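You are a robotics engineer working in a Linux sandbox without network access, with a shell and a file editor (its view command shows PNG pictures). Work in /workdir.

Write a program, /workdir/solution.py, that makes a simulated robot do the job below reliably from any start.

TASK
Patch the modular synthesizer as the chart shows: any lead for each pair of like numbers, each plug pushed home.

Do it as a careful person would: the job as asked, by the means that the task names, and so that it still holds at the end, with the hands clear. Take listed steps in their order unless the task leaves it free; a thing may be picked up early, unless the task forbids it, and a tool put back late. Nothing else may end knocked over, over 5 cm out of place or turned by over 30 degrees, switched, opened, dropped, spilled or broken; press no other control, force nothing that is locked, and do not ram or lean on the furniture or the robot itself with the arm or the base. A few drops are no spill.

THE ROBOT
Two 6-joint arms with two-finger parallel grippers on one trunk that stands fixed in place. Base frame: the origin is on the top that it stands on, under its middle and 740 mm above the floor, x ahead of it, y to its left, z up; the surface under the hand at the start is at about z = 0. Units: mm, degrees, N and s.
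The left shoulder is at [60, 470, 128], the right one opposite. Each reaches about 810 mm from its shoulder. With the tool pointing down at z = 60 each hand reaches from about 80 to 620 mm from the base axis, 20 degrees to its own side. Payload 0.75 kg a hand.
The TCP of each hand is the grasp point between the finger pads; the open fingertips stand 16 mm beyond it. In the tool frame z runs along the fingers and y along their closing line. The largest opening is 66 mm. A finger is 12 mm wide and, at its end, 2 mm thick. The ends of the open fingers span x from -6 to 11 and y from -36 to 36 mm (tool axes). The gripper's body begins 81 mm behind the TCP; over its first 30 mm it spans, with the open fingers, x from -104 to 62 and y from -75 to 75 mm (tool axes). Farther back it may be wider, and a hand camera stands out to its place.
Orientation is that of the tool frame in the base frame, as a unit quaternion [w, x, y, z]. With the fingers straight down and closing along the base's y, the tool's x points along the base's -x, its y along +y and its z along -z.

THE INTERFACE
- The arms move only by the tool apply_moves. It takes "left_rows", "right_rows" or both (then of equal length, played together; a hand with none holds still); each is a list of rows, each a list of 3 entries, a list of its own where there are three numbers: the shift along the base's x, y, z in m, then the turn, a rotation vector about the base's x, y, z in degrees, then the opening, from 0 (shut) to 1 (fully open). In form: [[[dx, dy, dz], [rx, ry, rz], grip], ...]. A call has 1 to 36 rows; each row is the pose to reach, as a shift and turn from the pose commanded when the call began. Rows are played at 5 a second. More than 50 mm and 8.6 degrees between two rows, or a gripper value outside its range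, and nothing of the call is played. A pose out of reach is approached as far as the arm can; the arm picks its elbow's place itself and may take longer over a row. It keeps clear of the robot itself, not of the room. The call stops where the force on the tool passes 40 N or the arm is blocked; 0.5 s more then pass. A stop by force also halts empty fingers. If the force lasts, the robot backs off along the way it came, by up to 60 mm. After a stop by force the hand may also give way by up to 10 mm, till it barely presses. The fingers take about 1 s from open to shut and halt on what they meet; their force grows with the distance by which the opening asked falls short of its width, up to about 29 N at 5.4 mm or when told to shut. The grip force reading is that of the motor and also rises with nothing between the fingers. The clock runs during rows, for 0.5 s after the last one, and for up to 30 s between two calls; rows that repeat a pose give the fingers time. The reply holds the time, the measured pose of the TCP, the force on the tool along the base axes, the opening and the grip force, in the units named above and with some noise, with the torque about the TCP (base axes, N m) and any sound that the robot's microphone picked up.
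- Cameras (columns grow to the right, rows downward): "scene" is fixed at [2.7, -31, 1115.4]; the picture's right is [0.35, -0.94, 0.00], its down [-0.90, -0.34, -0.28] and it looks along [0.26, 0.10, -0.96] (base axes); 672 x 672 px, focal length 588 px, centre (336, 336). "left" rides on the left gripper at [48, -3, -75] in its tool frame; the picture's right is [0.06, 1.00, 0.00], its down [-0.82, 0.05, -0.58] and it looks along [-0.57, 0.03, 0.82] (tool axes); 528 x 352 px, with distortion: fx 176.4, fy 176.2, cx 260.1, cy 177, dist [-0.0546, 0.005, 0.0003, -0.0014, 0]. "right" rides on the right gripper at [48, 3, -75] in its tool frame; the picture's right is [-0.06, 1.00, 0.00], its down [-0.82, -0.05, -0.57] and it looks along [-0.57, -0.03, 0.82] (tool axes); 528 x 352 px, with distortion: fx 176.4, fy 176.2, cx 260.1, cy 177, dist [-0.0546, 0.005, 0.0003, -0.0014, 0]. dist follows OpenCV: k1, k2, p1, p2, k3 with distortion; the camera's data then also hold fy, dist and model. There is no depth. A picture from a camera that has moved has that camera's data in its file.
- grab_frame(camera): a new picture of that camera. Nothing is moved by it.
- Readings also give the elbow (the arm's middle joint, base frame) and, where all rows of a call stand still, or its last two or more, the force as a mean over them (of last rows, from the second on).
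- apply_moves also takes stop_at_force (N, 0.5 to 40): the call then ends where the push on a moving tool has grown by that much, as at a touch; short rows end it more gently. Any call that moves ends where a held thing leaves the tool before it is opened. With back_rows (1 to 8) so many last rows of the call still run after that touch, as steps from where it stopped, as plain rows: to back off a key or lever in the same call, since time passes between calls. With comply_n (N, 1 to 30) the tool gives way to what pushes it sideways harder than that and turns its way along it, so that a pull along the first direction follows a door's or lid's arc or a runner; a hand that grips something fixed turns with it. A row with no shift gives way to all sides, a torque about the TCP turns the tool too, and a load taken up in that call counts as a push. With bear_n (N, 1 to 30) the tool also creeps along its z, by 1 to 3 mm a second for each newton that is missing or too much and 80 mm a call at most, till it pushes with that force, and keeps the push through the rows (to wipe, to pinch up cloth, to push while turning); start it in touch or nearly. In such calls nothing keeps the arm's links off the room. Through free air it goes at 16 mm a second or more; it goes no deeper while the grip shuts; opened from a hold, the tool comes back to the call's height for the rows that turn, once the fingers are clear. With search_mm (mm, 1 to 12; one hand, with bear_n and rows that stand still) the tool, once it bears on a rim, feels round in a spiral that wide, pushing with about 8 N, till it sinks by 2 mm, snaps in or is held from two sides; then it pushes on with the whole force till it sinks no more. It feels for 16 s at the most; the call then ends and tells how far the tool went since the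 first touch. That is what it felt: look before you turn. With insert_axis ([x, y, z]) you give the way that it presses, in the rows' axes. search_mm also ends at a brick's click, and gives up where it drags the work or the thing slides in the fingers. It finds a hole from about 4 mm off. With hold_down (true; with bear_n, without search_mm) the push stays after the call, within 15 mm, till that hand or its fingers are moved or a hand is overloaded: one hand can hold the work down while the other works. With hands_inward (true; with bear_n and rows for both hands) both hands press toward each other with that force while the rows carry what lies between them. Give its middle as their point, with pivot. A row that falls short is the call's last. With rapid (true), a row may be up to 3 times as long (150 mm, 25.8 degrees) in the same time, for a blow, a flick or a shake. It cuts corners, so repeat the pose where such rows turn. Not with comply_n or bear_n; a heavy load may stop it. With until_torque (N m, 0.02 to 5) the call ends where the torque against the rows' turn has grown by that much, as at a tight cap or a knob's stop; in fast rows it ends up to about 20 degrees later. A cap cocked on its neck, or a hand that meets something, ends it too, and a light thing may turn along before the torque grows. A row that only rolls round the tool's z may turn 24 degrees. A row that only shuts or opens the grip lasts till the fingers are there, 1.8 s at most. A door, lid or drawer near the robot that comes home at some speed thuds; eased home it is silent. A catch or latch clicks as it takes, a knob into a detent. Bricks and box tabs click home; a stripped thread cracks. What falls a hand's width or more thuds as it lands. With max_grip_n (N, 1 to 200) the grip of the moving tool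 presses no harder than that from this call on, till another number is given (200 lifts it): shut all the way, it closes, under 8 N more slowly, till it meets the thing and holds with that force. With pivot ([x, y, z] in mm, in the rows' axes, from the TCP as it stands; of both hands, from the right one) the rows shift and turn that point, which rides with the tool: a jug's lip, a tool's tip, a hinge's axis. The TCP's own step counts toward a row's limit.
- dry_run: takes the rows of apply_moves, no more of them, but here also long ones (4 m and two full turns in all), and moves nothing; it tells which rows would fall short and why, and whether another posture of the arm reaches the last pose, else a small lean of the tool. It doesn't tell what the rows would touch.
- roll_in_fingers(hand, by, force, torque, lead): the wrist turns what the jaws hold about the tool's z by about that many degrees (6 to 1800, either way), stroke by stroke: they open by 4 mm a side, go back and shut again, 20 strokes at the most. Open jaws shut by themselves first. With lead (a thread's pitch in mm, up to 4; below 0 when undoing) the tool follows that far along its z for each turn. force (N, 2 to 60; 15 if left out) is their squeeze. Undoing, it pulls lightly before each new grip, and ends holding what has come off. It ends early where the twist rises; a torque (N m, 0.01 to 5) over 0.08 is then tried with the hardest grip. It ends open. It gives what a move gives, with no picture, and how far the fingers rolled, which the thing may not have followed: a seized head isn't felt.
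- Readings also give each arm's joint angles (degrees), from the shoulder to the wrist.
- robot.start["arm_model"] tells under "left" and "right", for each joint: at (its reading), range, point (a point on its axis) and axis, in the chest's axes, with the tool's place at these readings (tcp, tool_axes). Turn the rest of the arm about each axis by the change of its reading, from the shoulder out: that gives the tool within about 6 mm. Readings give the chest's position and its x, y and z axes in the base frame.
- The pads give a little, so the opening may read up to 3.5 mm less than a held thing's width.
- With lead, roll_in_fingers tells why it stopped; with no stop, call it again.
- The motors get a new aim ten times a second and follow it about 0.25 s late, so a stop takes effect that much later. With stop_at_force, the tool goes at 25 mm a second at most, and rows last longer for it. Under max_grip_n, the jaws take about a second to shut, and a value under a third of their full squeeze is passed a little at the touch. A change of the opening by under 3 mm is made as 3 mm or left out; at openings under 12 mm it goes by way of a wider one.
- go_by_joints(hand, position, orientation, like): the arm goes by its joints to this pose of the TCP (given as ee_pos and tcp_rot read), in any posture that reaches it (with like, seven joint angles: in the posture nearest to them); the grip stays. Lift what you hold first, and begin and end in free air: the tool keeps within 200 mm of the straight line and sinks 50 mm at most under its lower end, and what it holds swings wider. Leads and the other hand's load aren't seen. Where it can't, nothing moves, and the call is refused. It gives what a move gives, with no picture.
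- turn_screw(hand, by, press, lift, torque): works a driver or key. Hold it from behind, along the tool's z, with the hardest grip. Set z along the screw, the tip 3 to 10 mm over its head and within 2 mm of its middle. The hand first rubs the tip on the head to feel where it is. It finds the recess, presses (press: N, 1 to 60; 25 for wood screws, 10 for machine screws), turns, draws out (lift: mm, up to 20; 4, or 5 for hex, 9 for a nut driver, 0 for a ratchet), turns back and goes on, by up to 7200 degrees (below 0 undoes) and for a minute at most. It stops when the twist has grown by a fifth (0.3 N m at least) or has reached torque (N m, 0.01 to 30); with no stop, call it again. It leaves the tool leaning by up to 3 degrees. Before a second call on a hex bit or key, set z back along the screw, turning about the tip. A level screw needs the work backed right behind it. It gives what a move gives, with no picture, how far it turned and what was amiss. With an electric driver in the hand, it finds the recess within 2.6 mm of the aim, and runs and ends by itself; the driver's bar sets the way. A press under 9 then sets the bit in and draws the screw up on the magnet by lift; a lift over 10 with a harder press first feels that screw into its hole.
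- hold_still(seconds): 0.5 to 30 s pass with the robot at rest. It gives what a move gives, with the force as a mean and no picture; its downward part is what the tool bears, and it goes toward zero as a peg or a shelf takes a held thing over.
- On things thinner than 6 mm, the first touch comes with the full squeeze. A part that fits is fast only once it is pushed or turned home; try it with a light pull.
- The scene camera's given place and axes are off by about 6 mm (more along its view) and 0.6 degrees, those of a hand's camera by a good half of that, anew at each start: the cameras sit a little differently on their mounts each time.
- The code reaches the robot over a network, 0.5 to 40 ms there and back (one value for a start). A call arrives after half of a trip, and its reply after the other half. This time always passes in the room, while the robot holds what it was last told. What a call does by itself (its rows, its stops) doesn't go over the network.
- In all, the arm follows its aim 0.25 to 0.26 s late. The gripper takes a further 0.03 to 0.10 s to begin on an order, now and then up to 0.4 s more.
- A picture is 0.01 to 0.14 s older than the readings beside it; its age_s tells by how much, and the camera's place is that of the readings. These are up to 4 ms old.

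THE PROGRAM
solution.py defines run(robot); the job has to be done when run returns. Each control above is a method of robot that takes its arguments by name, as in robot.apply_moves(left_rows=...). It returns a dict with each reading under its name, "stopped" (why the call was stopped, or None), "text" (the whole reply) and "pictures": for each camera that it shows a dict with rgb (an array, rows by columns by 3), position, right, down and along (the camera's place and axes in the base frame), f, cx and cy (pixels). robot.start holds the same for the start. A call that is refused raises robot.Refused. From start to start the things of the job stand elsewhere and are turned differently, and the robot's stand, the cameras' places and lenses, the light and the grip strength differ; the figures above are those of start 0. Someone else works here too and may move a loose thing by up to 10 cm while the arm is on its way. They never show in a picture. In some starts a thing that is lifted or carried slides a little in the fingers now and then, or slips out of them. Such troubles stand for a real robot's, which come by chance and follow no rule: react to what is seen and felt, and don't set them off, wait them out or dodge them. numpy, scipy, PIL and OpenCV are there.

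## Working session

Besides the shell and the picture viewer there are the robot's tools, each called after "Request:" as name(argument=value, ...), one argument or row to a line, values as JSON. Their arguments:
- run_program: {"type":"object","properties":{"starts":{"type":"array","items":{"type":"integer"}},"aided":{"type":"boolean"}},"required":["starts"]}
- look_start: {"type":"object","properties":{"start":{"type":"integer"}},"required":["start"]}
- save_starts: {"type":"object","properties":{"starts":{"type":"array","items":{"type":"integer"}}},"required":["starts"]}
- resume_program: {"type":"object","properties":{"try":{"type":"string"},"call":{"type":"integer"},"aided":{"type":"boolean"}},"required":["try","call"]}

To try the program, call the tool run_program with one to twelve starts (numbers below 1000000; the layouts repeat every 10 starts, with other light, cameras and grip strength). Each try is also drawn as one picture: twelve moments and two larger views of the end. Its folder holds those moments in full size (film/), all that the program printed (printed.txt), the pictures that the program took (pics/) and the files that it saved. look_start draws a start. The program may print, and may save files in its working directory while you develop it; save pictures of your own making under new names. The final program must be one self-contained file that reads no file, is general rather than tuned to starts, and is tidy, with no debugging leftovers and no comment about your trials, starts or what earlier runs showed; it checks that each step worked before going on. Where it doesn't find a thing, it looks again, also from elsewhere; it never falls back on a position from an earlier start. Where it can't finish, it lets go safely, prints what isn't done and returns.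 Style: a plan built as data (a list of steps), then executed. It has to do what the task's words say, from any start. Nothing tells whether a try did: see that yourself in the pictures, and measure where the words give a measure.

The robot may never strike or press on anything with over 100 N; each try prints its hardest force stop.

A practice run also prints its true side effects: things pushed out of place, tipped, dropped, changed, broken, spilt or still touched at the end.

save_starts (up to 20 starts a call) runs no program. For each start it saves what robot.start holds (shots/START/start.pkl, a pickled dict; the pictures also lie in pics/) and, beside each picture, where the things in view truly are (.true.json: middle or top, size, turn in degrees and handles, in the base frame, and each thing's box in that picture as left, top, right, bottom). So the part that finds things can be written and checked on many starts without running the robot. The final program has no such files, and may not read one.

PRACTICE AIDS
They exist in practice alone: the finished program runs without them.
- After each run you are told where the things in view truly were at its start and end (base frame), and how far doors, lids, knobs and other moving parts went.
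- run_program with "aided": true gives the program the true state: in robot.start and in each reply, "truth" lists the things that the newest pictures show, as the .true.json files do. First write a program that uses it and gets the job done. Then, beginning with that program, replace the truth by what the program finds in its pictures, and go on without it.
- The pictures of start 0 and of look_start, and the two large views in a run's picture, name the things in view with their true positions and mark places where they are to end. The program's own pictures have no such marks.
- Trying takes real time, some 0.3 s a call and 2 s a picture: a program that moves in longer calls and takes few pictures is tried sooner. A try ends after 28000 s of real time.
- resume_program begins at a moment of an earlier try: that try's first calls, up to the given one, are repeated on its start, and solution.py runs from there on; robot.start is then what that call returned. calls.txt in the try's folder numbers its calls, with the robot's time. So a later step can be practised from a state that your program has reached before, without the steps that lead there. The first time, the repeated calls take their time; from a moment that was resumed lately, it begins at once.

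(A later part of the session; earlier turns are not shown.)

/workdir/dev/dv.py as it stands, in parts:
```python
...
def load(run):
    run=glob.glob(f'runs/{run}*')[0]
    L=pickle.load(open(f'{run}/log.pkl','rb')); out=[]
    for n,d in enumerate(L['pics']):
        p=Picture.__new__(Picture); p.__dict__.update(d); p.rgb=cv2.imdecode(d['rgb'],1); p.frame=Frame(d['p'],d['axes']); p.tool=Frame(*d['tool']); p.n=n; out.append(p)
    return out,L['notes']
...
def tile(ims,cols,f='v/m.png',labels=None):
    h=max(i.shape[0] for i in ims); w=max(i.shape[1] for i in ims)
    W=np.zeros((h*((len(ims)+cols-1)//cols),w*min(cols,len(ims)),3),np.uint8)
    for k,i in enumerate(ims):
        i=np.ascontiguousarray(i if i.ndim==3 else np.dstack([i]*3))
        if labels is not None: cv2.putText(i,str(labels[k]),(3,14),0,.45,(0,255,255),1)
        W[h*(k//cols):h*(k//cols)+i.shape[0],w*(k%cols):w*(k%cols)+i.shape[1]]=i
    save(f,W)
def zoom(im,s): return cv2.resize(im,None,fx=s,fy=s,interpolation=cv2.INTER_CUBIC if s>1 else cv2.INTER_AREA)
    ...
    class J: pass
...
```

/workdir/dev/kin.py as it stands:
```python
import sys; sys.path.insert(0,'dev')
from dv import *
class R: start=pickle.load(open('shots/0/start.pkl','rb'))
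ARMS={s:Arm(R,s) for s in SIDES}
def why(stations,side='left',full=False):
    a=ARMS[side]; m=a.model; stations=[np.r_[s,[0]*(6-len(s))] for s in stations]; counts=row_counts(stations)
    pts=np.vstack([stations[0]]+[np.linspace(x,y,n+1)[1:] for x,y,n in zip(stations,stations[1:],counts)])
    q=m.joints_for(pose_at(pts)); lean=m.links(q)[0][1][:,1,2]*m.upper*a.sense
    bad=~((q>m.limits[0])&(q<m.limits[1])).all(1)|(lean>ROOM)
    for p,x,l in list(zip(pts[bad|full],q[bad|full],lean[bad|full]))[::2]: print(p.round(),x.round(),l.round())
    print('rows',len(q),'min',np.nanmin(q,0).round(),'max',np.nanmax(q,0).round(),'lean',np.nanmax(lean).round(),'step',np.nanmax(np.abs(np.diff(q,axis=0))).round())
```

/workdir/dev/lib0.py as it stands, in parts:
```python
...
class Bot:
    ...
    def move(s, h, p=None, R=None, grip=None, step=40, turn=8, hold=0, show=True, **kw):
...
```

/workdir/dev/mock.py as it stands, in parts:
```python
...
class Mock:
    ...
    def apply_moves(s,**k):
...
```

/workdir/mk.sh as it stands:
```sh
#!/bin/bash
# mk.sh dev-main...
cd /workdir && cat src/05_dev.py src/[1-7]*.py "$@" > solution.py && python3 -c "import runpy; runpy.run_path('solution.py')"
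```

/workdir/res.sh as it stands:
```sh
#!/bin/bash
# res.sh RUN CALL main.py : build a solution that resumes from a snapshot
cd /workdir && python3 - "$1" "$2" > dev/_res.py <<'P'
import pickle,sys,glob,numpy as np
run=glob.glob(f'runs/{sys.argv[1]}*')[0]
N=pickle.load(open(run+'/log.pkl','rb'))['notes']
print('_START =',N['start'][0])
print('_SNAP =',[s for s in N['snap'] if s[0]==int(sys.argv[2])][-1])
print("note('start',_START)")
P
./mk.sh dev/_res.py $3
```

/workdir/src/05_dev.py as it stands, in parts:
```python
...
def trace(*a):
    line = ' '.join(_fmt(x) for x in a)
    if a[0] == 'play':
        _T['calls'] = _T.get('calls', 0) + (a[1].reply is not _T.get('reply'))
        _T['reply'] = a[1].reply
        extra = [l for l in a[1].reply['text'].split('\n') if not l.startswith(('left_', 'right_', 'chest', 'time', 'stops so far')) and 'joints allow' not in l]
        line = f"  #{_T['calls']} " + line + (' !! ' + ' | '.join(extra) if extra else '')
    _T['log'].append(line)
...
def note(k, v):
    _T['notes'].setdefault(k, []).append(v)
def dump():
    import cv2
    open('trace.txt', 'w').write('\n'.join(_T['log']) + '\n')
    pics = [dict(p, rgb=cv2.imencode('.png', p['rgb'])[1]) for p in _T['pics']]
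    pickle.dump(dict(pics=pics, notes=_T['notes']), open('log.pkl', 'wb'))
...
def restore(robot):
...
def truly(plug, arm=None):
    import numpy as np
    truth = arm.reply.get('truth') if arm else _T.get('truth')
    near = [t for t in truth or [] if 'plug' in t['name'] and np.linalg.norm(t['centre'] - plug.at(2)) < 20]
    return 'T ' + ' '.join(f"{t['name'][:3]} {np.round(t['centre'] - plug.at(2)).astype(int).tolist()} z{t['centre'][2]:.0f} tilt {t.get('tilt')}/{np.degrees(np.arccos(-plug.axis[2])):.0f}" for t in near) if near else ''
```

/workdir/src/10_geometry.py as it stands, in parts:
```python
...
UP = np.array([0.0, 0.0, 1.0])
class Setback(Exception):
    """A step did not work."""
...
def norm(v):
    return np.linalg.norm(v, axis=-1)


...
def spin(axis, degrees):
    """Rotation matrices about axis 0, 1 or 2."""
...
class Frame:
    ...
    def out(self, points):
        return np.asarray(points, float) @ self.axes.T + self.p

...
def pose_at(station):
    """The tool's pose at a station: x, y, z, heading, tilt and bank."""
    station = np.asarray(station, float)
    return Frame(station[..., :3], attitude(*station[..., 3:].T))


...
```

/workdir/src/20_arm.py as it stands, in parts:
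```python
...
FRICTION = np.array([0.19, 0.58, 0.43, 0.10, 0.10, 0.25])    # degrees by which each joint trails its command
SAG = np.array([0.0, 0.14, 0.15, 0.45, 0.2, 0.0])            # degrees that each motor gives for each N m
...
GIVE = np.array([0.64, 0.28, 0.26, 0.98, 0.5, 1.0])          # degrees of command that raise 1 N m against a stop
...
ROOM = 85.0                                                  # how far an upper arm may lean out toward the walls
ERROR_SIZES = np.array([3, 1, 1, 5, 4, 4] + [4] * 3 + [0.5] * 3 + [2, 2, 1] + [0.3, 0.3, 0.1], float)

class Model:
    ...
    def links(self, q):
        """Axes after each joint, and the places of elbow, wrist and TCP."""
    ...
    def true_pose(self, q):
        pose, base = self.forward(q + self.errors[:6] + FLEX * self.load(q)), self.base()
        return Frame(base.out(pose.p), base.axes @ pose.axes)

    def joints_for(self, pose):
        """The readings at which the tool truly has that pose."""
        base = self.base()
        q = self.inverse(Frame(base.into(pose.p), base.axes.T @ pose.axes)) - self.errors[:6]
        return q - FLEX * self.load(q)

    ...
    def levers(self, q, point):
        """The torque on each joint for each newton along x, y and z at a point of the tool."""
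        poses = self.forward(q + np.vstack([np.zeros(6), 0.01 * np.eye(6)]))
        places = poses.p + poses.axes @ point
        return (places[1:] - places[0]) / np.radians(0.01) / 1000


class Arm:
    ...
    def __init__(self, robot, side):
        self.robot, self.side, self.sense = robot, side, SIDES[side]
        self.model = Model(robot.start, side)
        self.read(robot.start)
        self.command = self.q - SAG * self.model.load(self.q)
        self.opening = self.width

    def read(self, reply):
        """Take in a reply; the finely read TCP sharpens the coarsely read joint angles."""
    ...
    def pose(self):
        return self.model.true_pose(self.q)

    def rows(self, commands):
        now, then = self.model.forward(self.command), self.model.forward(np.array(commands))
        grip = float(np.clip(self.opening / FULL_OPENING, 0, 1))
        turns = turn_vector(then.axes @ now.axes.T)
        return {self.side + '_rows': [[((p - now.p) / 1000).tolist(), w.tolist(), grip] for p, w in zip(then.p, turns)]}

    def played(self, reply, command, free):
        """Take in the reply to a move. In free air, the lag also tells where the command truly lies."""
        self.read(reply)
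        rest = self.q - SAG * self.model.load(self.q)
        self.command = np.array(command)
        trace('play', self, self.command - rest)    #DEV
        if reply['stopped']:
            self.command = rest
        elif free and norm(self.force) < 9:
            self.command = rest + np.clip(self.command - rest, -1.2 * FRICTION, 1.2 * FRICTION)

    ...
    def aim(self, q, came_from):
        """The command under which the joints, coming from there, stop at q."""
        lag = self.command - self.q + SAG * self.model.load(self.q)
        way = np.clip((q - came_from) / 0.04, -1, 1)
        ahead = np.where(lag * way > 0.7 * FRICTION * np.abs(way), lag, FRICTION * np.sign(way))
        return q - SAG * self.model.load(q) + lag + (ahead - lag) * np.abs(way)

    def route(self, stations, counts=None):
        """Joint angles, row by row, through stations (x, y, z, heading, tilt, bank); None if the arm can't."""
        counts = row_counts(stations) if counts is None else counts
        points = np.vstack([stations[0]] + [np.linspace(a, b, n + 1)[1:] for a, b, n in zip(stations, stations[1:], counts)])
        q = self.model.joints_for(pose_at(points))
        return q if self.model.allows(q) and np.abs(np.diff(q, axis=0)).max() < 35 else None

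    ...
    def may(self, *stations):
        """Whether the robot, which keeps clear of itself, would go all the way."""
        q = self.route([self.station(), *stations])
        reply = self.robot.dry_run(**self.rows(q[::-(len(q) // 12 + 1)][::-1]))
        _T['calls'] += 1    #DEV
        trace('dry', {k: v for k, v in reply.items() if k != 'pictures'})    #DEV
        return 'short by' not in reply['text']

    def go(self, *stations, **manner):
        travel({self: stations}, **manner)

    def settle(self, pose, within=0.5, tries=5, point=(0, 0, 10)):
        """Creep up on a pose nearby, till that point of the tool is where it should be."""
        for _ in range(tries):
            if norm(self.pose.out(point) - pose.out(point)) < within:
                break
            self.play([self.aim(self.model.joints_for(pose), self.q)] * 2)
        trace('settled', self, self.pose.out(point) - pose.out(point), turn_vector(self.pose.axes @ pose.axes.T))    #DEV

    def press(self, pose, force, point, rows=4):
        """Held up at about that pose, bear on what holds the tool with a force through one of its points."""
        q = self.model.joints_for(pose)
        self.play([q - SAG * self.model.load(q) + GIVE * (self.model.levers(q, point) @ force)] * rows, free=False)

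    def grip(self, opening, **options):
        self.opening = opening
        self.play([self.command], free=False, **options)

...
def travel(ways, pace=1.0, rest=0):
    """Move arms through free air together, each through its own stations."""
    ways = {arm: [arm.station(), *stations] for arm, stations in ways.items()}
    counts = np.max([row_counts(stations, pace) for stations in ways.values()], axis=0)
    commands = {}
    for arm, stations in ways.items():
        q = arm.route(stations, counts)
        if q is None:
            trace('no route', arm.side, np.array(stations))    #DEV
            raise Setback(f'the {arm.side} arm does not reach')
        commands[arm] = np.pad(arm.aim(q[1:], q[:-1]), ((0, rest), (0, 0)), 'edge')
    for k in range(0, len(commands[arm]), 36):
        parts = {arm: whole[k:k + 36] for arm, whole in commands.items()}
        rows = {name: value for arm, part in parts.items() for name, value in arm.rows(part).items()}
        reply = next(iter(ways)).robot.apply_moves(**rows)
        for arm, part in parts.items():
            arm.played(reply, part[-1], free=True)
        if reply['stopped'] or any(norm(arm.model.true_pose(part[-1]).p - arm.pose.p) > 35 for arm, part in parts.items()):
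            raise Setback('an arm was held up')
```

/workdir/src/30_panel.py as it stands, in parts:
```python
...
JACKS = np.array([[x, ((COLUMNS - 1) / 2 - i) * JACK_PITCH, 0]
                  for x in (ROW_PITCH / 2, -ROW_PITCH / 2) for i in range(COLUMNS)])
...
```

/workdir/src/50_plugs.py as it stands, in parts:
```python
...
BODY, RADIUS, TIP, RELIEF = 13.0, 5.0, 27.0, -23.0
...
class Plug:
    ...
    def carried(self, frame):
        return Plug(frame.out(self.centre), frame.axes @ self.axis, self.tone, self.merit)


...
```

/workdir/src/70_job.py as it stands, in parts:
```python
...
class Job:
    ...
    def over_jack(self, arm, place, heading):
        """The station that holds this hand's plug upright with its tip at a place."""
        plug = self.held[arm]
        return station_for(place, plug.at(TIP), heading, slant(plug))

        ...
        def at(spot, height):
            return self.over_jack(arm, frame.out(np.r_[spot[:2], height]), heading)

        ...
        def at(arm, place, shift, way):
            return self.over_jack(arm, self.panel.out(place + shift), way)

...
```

View /workdir/runs/030_start6/film.png

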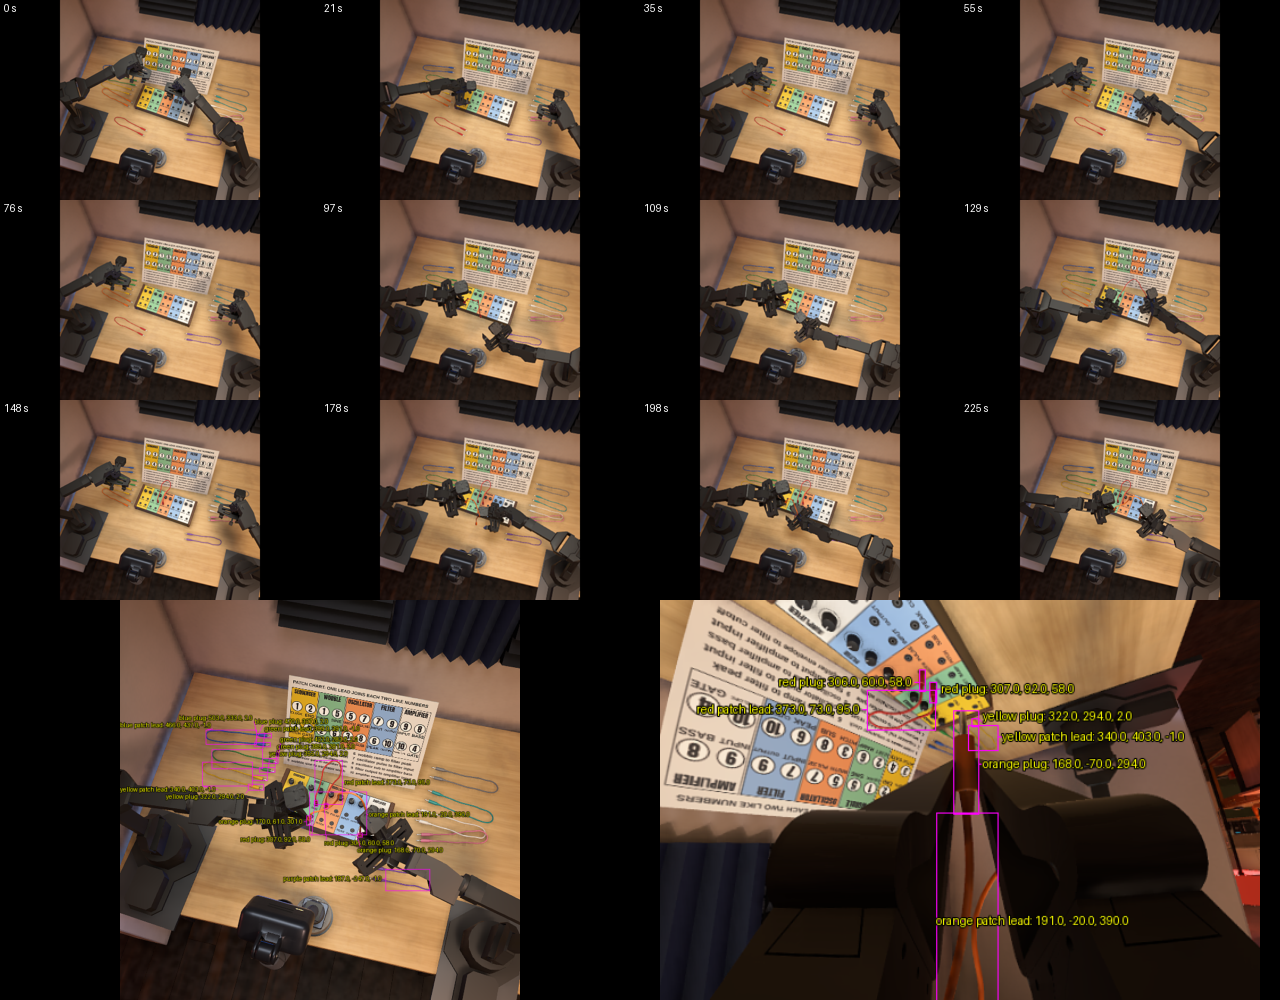

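```bash
cd /workdir && cat > dev/t33.py <<'E'
import sys; sys.path.insert(0,'dev')
from dv import *
ims=[];lab=[]
for r in sys.argv[1:]:
    P,N=load(r)
    for p in P:
        if p.who in('plug_in','feel_for_jack'):
            ims.append(zoom(p.rgb[70:170,228:298][::-1,::-1],3.2)); lab.append(f'{r[-1]} {p.n} {p.who[:4]}')
tile(ims,7,labels=lab)
E
python3 dev/t33.py 030_start1 030_start6 && echo ok
```

```text
ok
```

View /workdir/v/m.png

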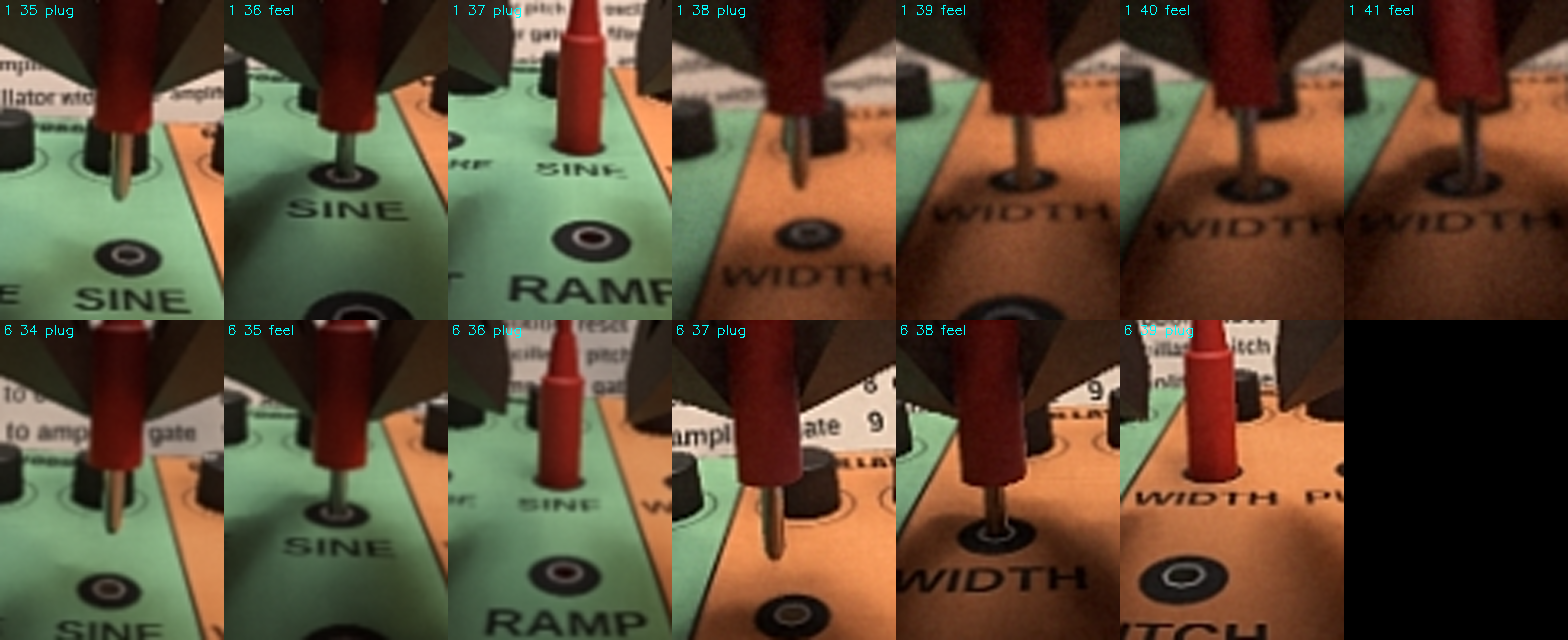

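```bash
cd /workdir && cat > dev/p18.py <<'E'

def run(robot):
    try:
        job=restore(robot); rng=np.random.default_rng(1)
        L,R_=job.arms['left'],job.arms['right']
        H={L:-20,R_:0}; J={L:job.panel.out(JACKS[2]),R_:job.panel.out(JACKS[8])}
        travel({a:[job.over_jack(a,J[a]+150*UP,H[a]),job.over_jack(a,J[a]+70*UP,H[a])] for a in H},rest=2)
        def step(off,rows):
            c={a:a.aim(a.model.joints_for(pose_at(job.over_jack(a,J[a]+off,H[a]))),a.q) for a in H}
            r=robot.apply_moves(**L.rows([c[L]]*rows),**R_.rows([c[R_]]*rows))
            for a in H:
                q0=a.q; want=a.model.joints_for(pose_at(job.over_jack(a,J[a]+off,H[a])))
                a.played(r,c[a],False)
                note(a.side,dict(off=off,rows=rows,q0=q0,q=a.q,want=want,c=c[a],lag=c[a]-a.q+SAG*a.model.load(a.q),F=a.force,err=(a.pose.out(job.held[a].at(TIP))-J[a]-off)@spin(2,H[a])))
        for rep in range(4):
            xy=rng.uniform(-3,3,2)
            for z in (52,46,43,43,43,41,39,37,35): step(np.r_[xy,z],1 if rep<2 else 3)
            step(np.r_[xy,58],2)
    except Setback as e: trace('SETBACK',e); print(e)
    finally: dump()
E
./res.sh 030_start1 83 dev/p18.py; grep -n "" runs/030_start1/calls.txt | sed -n '55,62p;82,86p' | cut -c1-120
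```

```text
55:55 78.4 s apply_moves
56:56 78.5 s grab_frame
57:57 78.9 s dry_run
58:58 83.0 s apply_moves
59:59 83.0 s grab_frame
60:60 83.1 s dry_run
61:61 84.2 s apply_moves
62:62 86.6 s apply_moves
82:82 115.5 s grab_frame
83:83 117.3 s apply_moves
84:84 120.2 s apply_moves
85:85 121.5 s apply_moves
86:86 121.5 s grab_frame
```

Request:
resume_program(
  try="030_start1",
  call=83,
)

```text
start 1: the program ran to its end; ended at 159 s after 41 calls; force stops 0; side effects: wj red lead is still touched; wj red lead is still touched; picture: runs/031_start1/film.png
truly, at the start (base frame, mm): red patch lead middle [284.0, 354.0, -1.0]; red plug middle [252.0, 249.0, 2.0], turned 145.0 degrees; red plug middle [285.0, 244.0, 2.0], turned 15.0 degrees; orange patch lead middle [352.0, 374.0, -1.0]; orange plug middle [327.0, 266.0, 2.0], turned 10.0 degrees; orange plug middle [360.0, 264.0, 2.0], turned 25.0 degrees; yellow patch lead middle [398.0, 331.0, -1.0]; yellow plug middle [390.0, 221.0, 2.0], turned 19.0 degrees; yellow plug middle [423.0, 223.0, 2.0], turned 34.0 degrees; green patch lead middle [485.0, 343.0, -1.0]; green plug middle [462.0, 235.0, 2.0], turned 155.0 degrees; green plug middle [495.0, 233.0, 2.0], turned 158.0 degrees; blue patch lead middle [601.0, 336.0, -1.0]; blue plug middle [573.0, 230.0, 2.0], turned 80.0 degrees; blue plug middle [605.0, 226.0, 2.0], turned 19.0 degrees; purple patch lead middle [261.0, -398.0, 0.0]
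truly, at the end (base frame, mm): red patch lead middle [311.0, -33.0, 165.0]; red plug middle [285.0, 72.0, 129.0], turned 153.0 degrees; red plug middle [231.0, -114.0, 129.0], turned -115.0 degrees; orange patch lead middle [352.0, 374.0, -1.0]; orange plug middle [327.0, 266.0, 2.0], turned 10.0 degrees; orange plug middle [360.0, 264.0, 2.0], turned 25.0 degrees; yellow patch lead middle [398.0, 331.0, -1.0]; yellow plug middle [390.0, 221.0, 2.0], turned 19.0 degrees; yellow plug middle [423.0, 223.0, 2.0], turned 34.0 degrees; green patch lead middle [485.0, 343.0, -1.0]; green plug middle [462.0, 235.0, 2.0], turned 155.0 degrees; green plug middle [495.0, 233.0, 2.0], turned 158.0 degrees; blue patch lead middle [601.0, 336.0, -1.0]; blue plug middle [573.0, 230.0, 2.0], turned 80.0 degrees; blue plug middle [605.0, 226.0, 2.0], turned 19.0 degrees; purple patch lead middle [261.0, -398.0, 0.0]
```

```bash
cd /workdir && cat > dev/t34.py <<'E'
import sys; sys.path.insert(0,'dev')
from dv import *
P,N=load(sys.argv[1])
f=lambda v:' '.join(f'{x:5.2f}' for x in v)
for side in sys.argv[2:]:
    print(side,'z rows | err xyz | wanted dq (1,2,3,4,5) | got dq | lag')
    for d in N[side][:30]: print(int(d['off'][2]),d['rows'],'|',' '.join(f'{x:4.1f}' for x in d['err']),'|',f((d['want']-d['q0'])[:5]),'|',f((d['q']-d['q0'])[:5]),'|',f(d['lag'][:5]))
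E
python3 dev/t34.py 031 right; python3 dev/t34.py 031 left | cut -d'|' -f1,2 | tr '\n' ';'
```

```text
right z rows | err xyz | wanted dq (1,2,3,4,5) | got dq | lag
52 1 | -0.4 -1.6 -2.7 |  0.12  2.77  0.64 -1.33 -1.45 |  0.05  2.81  1.03 -1.17 -1.70 |  0.25  0.66  0.04 -0.28  0.14
46 1 |  0.6 -1.2 -2.1 |  0.06  0.58  0.09 -0.53 -0.35 |  0.00  0.84  0.25 -0.63 -0.29 |  0.31  0.40  0.27 -0.19 -0.16
43 1 | -0.3 -0.7 -2.3 |  0.06  0.05  0.08 -0.10 -0.35 |  0.01  0.07  0.43 -0.08 -0.77 |  0.37  0.56  0.08 -0.21  0.25
43 1 |  0.2 -0.8 -1.7 |  0.06 -0.02 -0.35 -0.01  0.41 | -0.02 -0.01 -0.02 -0.11  0.10 |  0.44  0.01 -0.76 -0.11  0.57
43 1 |  0.5 -0.7  0.3 |  0.07 -0.01 -0.33  0.10  0.32 |  0.07  0.05 -0.36  0.01  0.60 |  0.44 -0.24 -0.74  0.19  0.29
41 1 | -0.8 -0.1  0.9 | -0.00  0.15  0.18 -0.04 -0.48 |  0.18  0.02  0.26 -0.12 -0.33 |  0.25  0.71  0.35 -0.02 -0.25
39 1 | -1.2  0.7 -2.1 | -0.18  0.35  0.07 -0.05 -0.34 | -0.07  0.57  0.11  0.01 -0.58 | -0.30  0.49  0.30 -0.16 -0.01
37 1 |  0.8 -0.1 -0.7 | -0.11 -0.00  0.11 -0.19  0.05 | -0.23  0.18 -0.00 -0.18  0.10 | -0.19  0.18  0.41 -0.18  0.05
35 1 |  1.2  0.9 -1.5 |  0.12  0.03  0.25 -0.14 -0.25 |  0.00  0.48  0.02 -0.31 -0.22 |  0.30  0.04  0.64 -0.01 -0.12
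58 2 |  1.3  2.4 -2.2 |  0.10 -2.83 -1.59  1.61  2.24 | -0.05 -2.07 -2.13  1.50  2.21 |  0.45 -1.34  0.11  0.22  0.13
52 1 |  0.1  2.3  2.8 |  0.50 -0.20  1.08 -0.13 -0.32 |  0.41 -0.48  0.75 -0.00 -0.57 |  0.54 -1.05  0.76 -0.22  0.15
46 1 | -2.9  1.0 -4.0 |  0.10  0.90  0.81 -0.49 -0.35 |  0.53  1.51  0.78 -0.40 -0.32 |  0.11 -0.03  0.79 -0.32 -0.13
43 1 | -0.6  0.6 -2.3 | -0.43 -0.30  0.26 -0.28 -0.33 | -0.28  0.17  0.19 -0.39 -0.25 | -0.35 -1.04  0.86 -0.20 -0.22
43 1 |  0.0 -1.0 -1.1 | -0.16 -0.46  0.07  0.11 -0.08 | -0.12 -0.40  0.30 -0.01 -0.04 | -0.39 -1.10  0.63  0.22 -0.26
43 1 | -0.2  1.6  1.4 | -0.04 -0.06 -0.23  0.13 -0.04 | -0.14 -0.12 -0.65  0.50 -0.08 | -0.29 -1.04 -0.00 -0.15 -0.21
41 1 | -0.4  1.5 -1.9 |  0.10  0.27  0.58 -0.50 -0.15 |  0.15  0.78  0.24 -0.40 -0.06 |  0.13  0.07  0.76 -0.26 -0.31
39 1 | -0.6  0.8 -1.7 | -0.06 -0.30  0.49 -0.23 -0.29 |  0.02  0.07  0.32 -0.19 -0.28 | -0.27 -0.94  0.93 -0.31 -0.32
37 1 |  0.5 -0.3 -1.2 | -0.08 -0.15  0.32 -0.18 -0.21 | -0.17 -0.10  0.52 -0.31 -0.48 | -0.18 -0.99  0.74 -0.17 -0.05
35 1 |  0.4  0.9 -1.8 |  0.09  0.17 -0.05  0.01  0.08 |  0.07  0.61 -0.24 -0.10  0.06 |  0.22  0.14 -0.24 -0.03  0.12
58 2 |  0.8  2.8 -2.1 |  0.01 -2.83 -1.63  1.53  2.29 | -0.03 -1.85 -2.50  1.59  2.63 |  0.26 -1.54  0.43  0.04 -0.22
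52 3 |  0.9  3.2  3.8 | -0.14 -0.89  2.08 -0.55 -1.19 | -0.22 -0.97  1.42 -0.59 -1.11 | -0.11 -1.46  1.10 -0.05 -0.30
46 3 |  0.5 -1.5 -6.1 |  0.08  0.70  1.14 -0.33 -0.68 |  0.02  1.38  1.59 -0.60 -1.00 |  0.25 -0.10  0.64  0.17  0.01
43 3 | -0.0  0.5 -2.5 |  0.06 -0.37 -0.21  0.08  0.02 |  0.01  0.01 -0.30  0.20 -0.11 |  0.31 -0.96 -0.34  0.05  0.19
43 3 |  0.7  0.9 -0.8 |  0.06 -0.38  0.09 -0.12  0.13 | -0.01 -0.17  0.02 -0.29 -0.01 |  0.38 -1.17  0.50  0.07  0.32
43 3 |  0.9 -0.2  0.2 |  0.07 -0.21  0.07  0.17  0.14 |  0.02 -0.10  0.00  0.01  0.30 |  0.43 -1.28  0.56  0.24  0.16
41 3 | -0.8 -0.1 -4.1 |  0.05  0.10  0.22  0.04 -0.36 |  0.02  0.61  0.18  0.40 -0.52 |  0.47  0.08  0.60 -0.13  0.06
39 3 | -0.0  0.6 -1.1 |  0.04 -0.29  0.19 -0.49 -0.04 |  0.02 -0.02  0.00 -0.39  0.01 |  0.48 -0.85  0.79 -0.23 -0.13
37 3 | -0.4  0.2  0.4 |  0.01 -0.05  0.34 -0.23 -0.24 |  0.04 -0.02  0.14 -0.00 -0.06 |  0.45 -0.88  0.99 -0.45 -0.31
35 3 |  0.3 -1.6 -4.7 | -0.02  0.19  0.35 -0.36 -0.37 |  0.01  0.57  1.04 -0.93 -0.81 |  0.06  0.20  0.29  0.11  0.13
58 2 |  0.0  0.4 -2.2 | -0.04 -2.78 -2.52  2.02  2.72 | -0.07 -2.46 -2.50  2.01  2.57 | -0.17 -0.89 -0.45  0.12  0.27
left z rows | err xyz ;52 1 |  3.4  3.9 -0.1 ;46 1 |  0.3 -0.5 -0.7 ;43 1 |  1.3  1.5 -0.7 ;43 1 |  0.7  3.0 -1.0 ;43 1 |  1.2  1.2 -0.3 ;41 1 | -0.3  1.5 -1.4 ;39 1 |  1.4  1.3  0.1 ;37 1 |  2.2  1.7  0.5 ;35 1 |  0.2  0.6 -0.0 ;58 2 | -0.1 -0.6 -2.4 ;52 1 |  0.1  0.6 -0.1 ;46 1 | -0.0  0.3 -0.7 ;43 1 | -0.2 -0.4 -1.2 ;43 1 |  1.1  1.9  0.5 ;43 1 |  3.4  1.2  3.2 ;41 1 | -0.6  2.8 -3.8 ;39 1 |  0.8  0.5 -1.1 ;37 1 |  0.3 -0.5  0.8 ;35 1 | -0.0 -0.0 -0.3 ;58 2 | -0.8  2.0 -0.6 ;52 3 |  4.4  0.7  1.9 ;46 3 |  0.8  2.9 -2.8 ;43 3 |  0.0  0.3  0.3 ;43 3 |  1.8  2.3 -0.5 ;43 3 |  1.5  1.9  0.0 ;41 3 |  0.2  1.5  0.4 ;39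 3 | -0.3 -1.3 -0.8 ;37 3 |  0.5  2.1 -0.8 ;35 3 |  0.7  1.0  1.1 ;58 2 | -0.8  1.4  1.5 ;
```

```bash
cd /workdir && cat > dev/p19.py <<'E'

def run(robot):
    try:
        job=restore(robot)
        L,R_=job.arms['left'],job.arms['right']
        H={L:-20,R_:0}; J={L:job.panel.out(JACKS[2]),R_:job.panel.out(JACKS[8])}
        travel({a:[job.over_jack(a,J[a]+150*UP,H[a]),job.over_jack(a,J[a]+70*UP,H[a])] for a in H},rest=2)
        def step(tag,d,w,rows=2):
            row=[(np.array(d)/1000).tolist(),list(map(float,w)),0.0]
            r=robot.apply_moves(left_rows=[row]*rows,right_rows=[row]*rows)
            for a in H:
                a.read(r); s=a.side
                note(s,dict(tag=tag,p=r[s+'_ee_pos'],rot=r[s+'_tcp_rot'],j=r[s+'_joint angles'],q=a.q,F=a.force,T=r[s+'_ft_torque'],text=r['text']))
        for k in range(12): step('A',[0,0,20*(-1)**k],[0,0,0])
        for k in range(12): step('B',np.array([7.33,5.14,13.77])*(-1)**k,np.array([.37,.61,.23])*(-1)**k)
        for k in range(6): step('C',[0,0,0],[0,0,0])
        for k in range(14): step('D',[0,0,-.7],[0,0,0])
    except Setback as e: trace('SETBACK',e); print(e)
    finally: dump()
E
./res.sh 030_start1 83 dev/p19.py; cat > dev/t36.py <<'E'
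import sys; sys.path.insert(0,'dev')
from kin import *
P,N=load(sys.argv[1])
f=lambda v,n=2:' '.join(f'{x:6.{n}f}' for x in v)
side=sys.argv[2]; m=ARMS[side].model; D=N[side]
for k,d in enumerate(D):
    if d['tag'] in 'AB' and k%2==0: continue
    axes=m.links(d['q'])[0]; ax=np.array([axes[j][:,a]*s for j,(a,s) in enumerate(zip((2,1,1,2,1,2),(m.sign,1,1,m.sign,1,m.sign)))])
    tau=-(m.levers(d['q'],np.zeros(3))@d['F']+ax@d['T'])
    print(d['tag'],f(np.array(d['p'])-D[1]['p'],1),'|',f((d['q']-D[1]['q'])[:5]),'|',f(tau[:5]))
E
```

```text
(no output)
```

Request:
resume_program(
  try="030_start1",
  call=83,
)

```text
start 1: the program ran to its end; ended at 161 s after 45 calls; force stops 0; side effects: wj red lead is still touched; wj red lead is still touched; picture: runs/032_start1/film.png
truly, at the start (base frame, mm): red patch lead middle [284.0, 354.0, -1.0]; red plug middle [252.0, 249.0, 2.0], turned 145.0 degrees; red plug middle [285.0, 244.0, 2.0], turned 15.0 degrees; orange patch lead middle [352.0, 374.0, -1.0]; orange plug middle [327.0, 266.0, 2.0], turned 10.0 degrees; orange plug middle [360.0, 264.0, 2.0], turned 25.0 degrees; yellow patch lead middle [398.0, 331.0, -1.0]; yellow plug middle [390.0, 221.0, 2.0], turned 19.0 degrees; yellow plug middle [423.0, 223.0, 2.0], turned 34.0 degrees; green patch lead middle [485.0, 343.0, -1.0]; green plug middle [462.0, 235.0, 2.0], turned 155.0 degrees; green plug middle [495.0, 233.0, 2.0], turned 158.0 degrees; blue patch lead middle [601.0, 336.0, -1.0]; blue plug middle [573.0, 230.0, 2.0], turned 80.0 degrees; blue plug middle [605.0, 226.0, 2.0], turned 19.0 degrees; purple patch lead middle [261.0, -398.0, 0.0]
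truly, at the end (base frame, mm): red patch lead middle [311.0, -32.0, 167.0]; red plug middle [290.0, 76.0, 131.0], turned 154.0 degrees; red plug middle [230.0, -116.0, 132.0], turned -114.0 degrees; orange patch lead middle [352.0, 374.0, -1.0]; orange plug middle [327.0, 266.0, 2.0], turned 10.0 degrees; orange plug middle [360.0, 264.0, 2.0], turned 25.0 degrees; yellow patch lead middle [398.0, 331.0, -1.0]; yellow plug middle [390.0, 221.0, 2.0], turned 19.0 degrees; yellow plug middle [423.0, 223.0, 2.0], turned 34.0 degrees; green patch lead middle [485.0, 343.0, -1.0]; green plug middle [462.0, 235.0, 2.0], turned 155.0 degrees; green plug middle [495.0, 233.0, 2.0], turned 158.0 degrees; blue patch lead middle [601.0, 336.0, -1.0]; blue plug middle [573.0, 230.0, 2.0], turned 80.0 degrees; blue plug middle [605.0, 226.0, 2.0], turned 19.0 degrees; purple patch lead middle [261.0, -398.0, 0.0]
```

```bash
cd /workdir && python3 dev/t36.py 032 right
```

```text
A    0.0    0.0    0.0 |   0.00   0.00   0.00   0.00   0.00 |  -0.52   0.59   0.61   0.16  -0.00
A    0.2    0.3   -0.6 |  -0.04   0.09  -0.01  -0.02  -0.10 |  -0.39   0.39   0.42   0.12  -0.02
A   -0.1    0.1    2.3 |  -0.01  -0.04  -0.48   0.30   0.53 |  -0.44   0.94   0.78   0.25  -0.12
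A    0.0    3.5    1.1 |   0.01   0.51  -0.97   0.22   0.31 |  -0.16   0.69   0.67   0.30  -0.05
A    0.3    4.9   -0.3 |  -0.01   0.81  -1.05   0.08   0.07 |  -0.40   0.68   0.63   0.24  -0.06
A    0.1    2.7   -1.3 |  -0.01   0.77  -0.79   0.20   0.32 |   0.12   0.55   0.59   0.35  -0.06
B    0.4    2.3   -1.6 |  -0.06   0.74  -0.69   0.18   0.25 |  -0.21   0.25   0.41   0.06   0.11
B    1.0    2.6   -1.2 |  -0.19   0.74  -0.84   0.28   0.21 |  -0.21   0.75   0.97   0.40   0.10
B    2.9    2.1   -0.8 |  -0.49   0.81  -0.99   0.28   0.31 |  -0.15   0.42   0.47   0.15   0.06
B    2.6    3.0   -0.5 |  -0.43   0.77  -1.00   0.19   0.12 |  -0.20   0.61   0.75   0.31   0.08
B    2.9    2.3   -1.6 |  -0.43   0.79  -0.71  -0.02   0.00 |  -0.08   0.61   0.89   0.46   0.09
B    2.9    2.9   -0.5 |  -0.45   0.79  -0.97   0.10   0.13 |   0.12   0.92   0.94   0.45  -0.06
C    2.9    2.9   -0.5 |  -0.42   0.80  -0.94   0.02   0.14 |  -0.01   0.60   0.59   0.25  -0.04
C    2.9    2.9   -0.5 |  -0.42   0.80  -0.94   0.02   0.14 |  -0.00   0.52   0.55   0.24  -0.04
C    2.9    2.9   -0.5 |  -0.42   0.80  -0.94   0.02   0.14 |  -0.02   0.54   0.57   0.26  -0.06
C    2.9    2.9   -0.5 |  -0.42   0.80  -0.94   0.02   0.14 |   0.07   0.61   0.60   0.25  -0.08
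C    2.9    2.9   -0.5 |  -0.42   0.80  -0.94   0.02   0.14 |  -0.08   0.56   0.59   0.26   0.01
C    2.9    2.9   -0.5 |  -0.42   0.80  -0.94   0.02   0.14 |   0.05   0.63   0.63   0.29  -0.08
D    2.7    2.5   -1.5 |  -0.39   0.86  -0.81  -0.00   0.12 |  -0.12   0.58   0.46   0.19  -0.10
D    2.8    2.0   -2.4 |  -0.41   0.92  -0.69  -0.00   0.09 |  -0.05   0.31   0.55   0.26   0.07
D    2.5    1.5   -3.2 |  -0.38   0.85  -0.44  -0.04  -0.08 |   0.11   0.68   0.73   0.43  -0.02
D    2.5    0.6   -4.2 |  -0.37   0.89  -0.24  -0.10  -0.05 |  -0.06   0.28   0.63   0.28   0.21
D    2.1    0.6   -4.4 |  -0.31   0.88  -0.19  -0.10  -0.08 |   0.29   0.58   0.50   0.36  -0.17
D    2.1    0.9   -4.4 |  -0.31   0.90  -0.22  -0.11  -0.11 |   0.26   0.58   0.39   0.23  -0.22
D    2.0   -0.2   -5.5 |  -0.31   0.86   0.07  -0.12  -0.19 |  -0.14   0.53   0.89   0.40   0.14
D    1.9   -0.9   -6.7 |  -0.30   0.88   0.31  -0.19  -0.28 |  -0.38   0.18   0.54   0.17   0.20
D    2.0   -0.5   -6.7 |  -0.32   0.88   0.29  -0.21  -0.39 |   0.24   0.54   0.28   0.19  -0.23
D    1.8    0.1   -7.2 |  -0.27   0.98   0.30  -0.29  -0.49 |  -0.10   0.60   0.55   0.23  -0.12
D    1.8    0.1   -7.2 |  -0.27   0.98   0.30  -0.29  -0.49 |  -0.20   0.51   0.66   0.27   0.03
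D    1.9    0.0   -8.7 |  -0.29   1.05   0.51  -0.39  -0.76 |  -0.07   0.47   0.49   0.19  -0.05
D    1.9    0.0   -8.7 |  -0.29   1.05   0.51  -0.39  -0.76 |   0.04   0.56   0.53   0.24  -0.12
D    1.9    0.0   -9.9 |  -0.28   1.25   0.53  -0.42  -0.74 |   0.15   0.48   0.01   0.05  -0.33
```

```bash
cd /workdir && python3 - <<'E'
s=open('src/20_arm.py').read()
a=s.index("    def played("); b=s.index("    def route(")
s=s[:a]+'''    def played(self, reply, command, lag=None):
        """Take in the reply to a move. A joint that has moved freely trails its command by the lag that was meant."""
        before = self.q
        self.read(reply)
        rest = self.resting(self.q)
        trace('play', self, command - rest)    #DEV
        if reply['stopped']:
            self.command = rest
        elif lag is None:
            self.command = command
        else:
            self.command = rest + np.where(np.abs(self.q - before) > STILL, lag, np.clip(command - rest, -FRICTION, FRICTION))

    def play(self, commands, lag=None, **options):
        self.played(self.robot.apply_moves(**self.rows(commands), **options), commands[-1], lag)

    def resting(self, q):
        """The command under which the joints would stand at q if they had no friction."""
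        return q - SAG * self.model.load(q)

    def lags(self, path):
        """How far the command has to lead, for each step of a path of joint angles."""
        lags = [np.clip(self.command - self.resting(self.q), -FRICTION, FRICTION)]
        for step in np.diff(path, axis=0):
            lags.append(lags[-1] + (FRICTION * np.sign(step) - lags[-1]) * np.minimum(np.abs(step) / STILL, 1))
        return np.array(lags[1:])

'''+s[b:]
a=s.index("    def settle("); b=s.index("    def press(")
s=s[:a]+'''    def nudge(self, step):
        """Turn some joints a little; the others are left where their friction holds them best."""
        lag = FRICTION * np.sign(step)
        before = self.q    #DEV
        self.play([self.resting(self.q + step) + lag] * 2, lag)
        note('nudge', (self.side, before, step, self.q - before))    #DEV

    def slopes(self, point):
        """How far a point of the tool truly moves for each degree of each joint."""
        poses = self.model.true_pose(self.q + np.vstack([np.zeros(6), 0.01 * np.eye(6)]))
        places = poses.p + poses.axes @ point
        return (places[1:] - places[0]) / 0.01

    def landing(self, point, height):
        """Where a point of the tool comes to that height if the shoulder alone lowers it."""
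        here, way = self.pose.out(point), self.slopes(point)[SHOULDER]
        return here + way * (height - here[2]) / way[2]

    def lower(self, point, by):
        self.nudge(np.eye(6)[SHOULDER] * -by / self.slopes(point)[SHOULDER, 2])

    def take_aim(self, point, target, clearance, within):
        """Turn the wrist till a point of the tool, when lowered, will land on the target."""
        for _ in range(7):
            miss = self.landing(point, target[2]) - target
            trace('aim', miss[:2], self.pose.out(point)[2] - target[2])    #DEV
            if norm(miss) < within:
                break
            slopes, step = self.slopes(point), np.zeros(6)
            shifts = (slopes[WRIST] - np.outer(slopes[WRIST, 2] / slopes[SHOULDER, 2], slopes[SHOULDER]))[:, :2]
            step[WRIST] = -np.linalg.solve(shifts @ shifts.T + 0.1 * np.eye(2), shifts @ miss[:2])
            short = target[2] + clearance - (self.pose.out(point) + step @ slopes)[2]
            step[SHOULDER] = (short + 1.5) / slopes[SHOULDER, 2] if short > 0 else 0
            self.nudge(step)

'''+s[b:]
s=s.replace("self.command = self.q - SAG * self.model.load(self.q)\n        self.opening","self.command = self.resting(self.q)\n        self.opening")
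s=s.replace("self.play([q - SAG * self.model.load(q) + GIVE * (self.model.levers(q, point) @ force)] * rows, free=False)","self.play([self.resting(q) + GIVE * (self.model.levers(q, point) @ force)] * rows)")
s=s.replace("self.play([self.command], free=False, **options)","self.play([self.command], **options)")
s=s.replace("ERROR_SIZES =","STILL = 0.05                                                 # a joint that turns less counts as standing\nSHOULDER, WRIST = 1, [3, 4]\nERROR_SIZES =",1)
a=s.index("    commands = {}\n")
s=s[:a]+'''    commands, lags = {}, {}
    for arm, stations in ways.items():
        q = arm.route(stations, counts)
        if q is None:
            trace('no route', arm.side, np.array(stations))    #DEV
            raise Setback(f'the {arm.side} arm does not reach')
        q = np.pad(q, ((0, rest), (0, 0)), 'edge')
        lags[arm] = arm.lags(q)
        commands[arm] = arm.resting(q[1:]) + lags[arm]
    for k in range(0, len(commands[arm]), 36):
        parts = {arm: whole[k:k + 36] for arm, whole in commands.items()}
        rows = {name: value for arm, part in parts.items() for name, value in arm.rows(part).items()}
        reply = next(iter(ways)).robot.apply_moves(**rows)
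        for arm, part in parts.items():
            arm.played(reply, part[-1], lags[arm][k + len(part) - 1])
        if reply['stopped'] or any(norm(arm.model.true_pose(part[-1]).p - arm.pose.p) > 35 for arm, part in parts.items()):
            raise Setback('an arm was held up')
'''
s=s.replace("        trace('dry', {k: v for k, v in reply.items() if k != 'pictures'})    #DEV\n        return 'short by' not in reply['text']","        return 'fall short' not in reply['text']")
open('src/20_arm.py','w').write(s)
E
cat > dev/p18.py <<'E'

def tau(a):
    m=a.model; axes=m.links(a.q)[0]; ax=np.array([axes[j][:,k]*s for j,(k,s) in enumerate(zip((2,1,1,2,1,2),(m.sign,1,1,m.sign,1,m.sign)))])
    return -(m.levers(a.q,np.zeros(3))@a.force+ax@a.reply[a.side+'_ft_torque'])[:5]
def run(robot):
    try:
        job=restore(robot); rng=np.random.default_rng(1)
        L,R_=job.arms['left'],job.arms['right']
        H={L:-20,R_:-10}; J={L:job.panel.out(JACKS[2]+[0,14,0]),R_:job.panel.out(JACKS[8]-[0,14,0])}
        travel({a:[job.over_jack(a,J[a]+150*UP,H[a]),job.over_jack(a,J[a]+30*UP,H[a])] for a in H},rest=2)
        for rep in range(5):
            for a in H:
                tip=job.held[a].at(TIP); T=J[a]+np.r_[rng.uniform(-2,2,2),0]
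                a.go(job.over_jack(a,T+8*UP,H[a]),rest=1)
                a.take_aim(tip,T,3,0.45)
                for k in range(6):
                    z=a.pose.out(tip)[2]-T[2]
                    a.lower(tip,max(z-2,1.8))
                    trace('low',a.side[0],(a.landing(tip,T[2])-T)[:2]@spin(2,H[a])[:2,:2],a.pose.out(tip)[2]-T[2],a.force,tau(a),truly(job.held[a].carried(a.pose),a)[-14:])
                    if tau(a)[1]>2.2: break
                a.lower(tip,-12)
    except Setback as e: trace('SETBACK',e); print(e)
    finally: dump()
E
./res.sh 030_start1 83 dev/p18.py
```

```text
(no output)
```

Request:
resume_program(
  try="030_start1",
  call=83,
  aided=true,
)

```text
start 1: the program ran to its end; ended at 207 s after 94 calls; force stops 0; side effects: wj red lead is still touched; wj red lead is still touched; picture: runs/033_start1/film.png
truly, at the start (base frame, mm): red patch lead middle [284.0, 354.0, -1.0]; red plug middle [252.0, 249.0, 2.0], turned 145.0 degrees; red plug middle [285.0, 244.0, 2.0], turned 15.0 degrees; orange patch lead middle [352.0, 374.0, -1.0]; orange plug middle [327.0, 266.0, 2.0], turned 10.0 degrees; orange plug middle [360.0, 264.0, 2.0], turned 25.0 degrees; yellow patch lead middle [398.0, 331.0, -1.0]; yellow plug middle [390.0, 221.0, 2.0], turned 19.0 degrees; yellow plug middle [423.0, 223.0, 2.0], turned 34.0 degrees; green patch lead middle [485.0, 343.0, -1.0]; green plug middle [462.0, 235.0, 2.0], turned 155.0 degrees; green plug middle [495.0, 233.0, 2.0], turned 158.0 degrees; blue patch lead middle [601.0, 336.0, -1.0]; blue plug middle [573.0, 230.0, 2.0], turned 80.0 degrees; blue plug middle [605.0, 226.0, 2.0], turned 19.0 degrees; purple patch lead middle [261.0, -398.0, 0.0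]
truly, at the end (base frame, mm): red patch lead middle [304.0, -34.0, 115.0]; red plug middle [286.0, 82.0, 79.0], turned 150.0 degrees; red plug middle [224.0, -126.0, 78.0], turned -124.0 degrees; orange patch lead middle [352.0, 374.0, -1.0]; orange plug middle [327.0, 266.0, 2.0], turned 10.0 degrees; orange plug middle [360.0, 264.0, 2.0], turned 25.0 degrees; yellow patch lead middle [398.0, 331.0, -1.0]; yellow plug middle [390.0, 221.0, 2.0], turned 19.0 degrees; yellow plug middle [423.0, 223.0, 2.0], turned 34.0 degrees; green patch lead middle [485.0, 343.0, -1.0]; green plug middle [462.0, 235.0, 2.0], turned 155.0 degrees; green plug middle [495.0, 233.0, 2.0], turned 158.0 degrees; blue patch lead middle [601.0, 336.0, -1.0]; blue plug middle [573.0, 230.0, 2.0], turned 80.0 degrees; blue plug middle [605.0, 226.0, 2.0], turned 19.0 degrees; purple patch lead middle [261.0, -398.0, 0.0]
```

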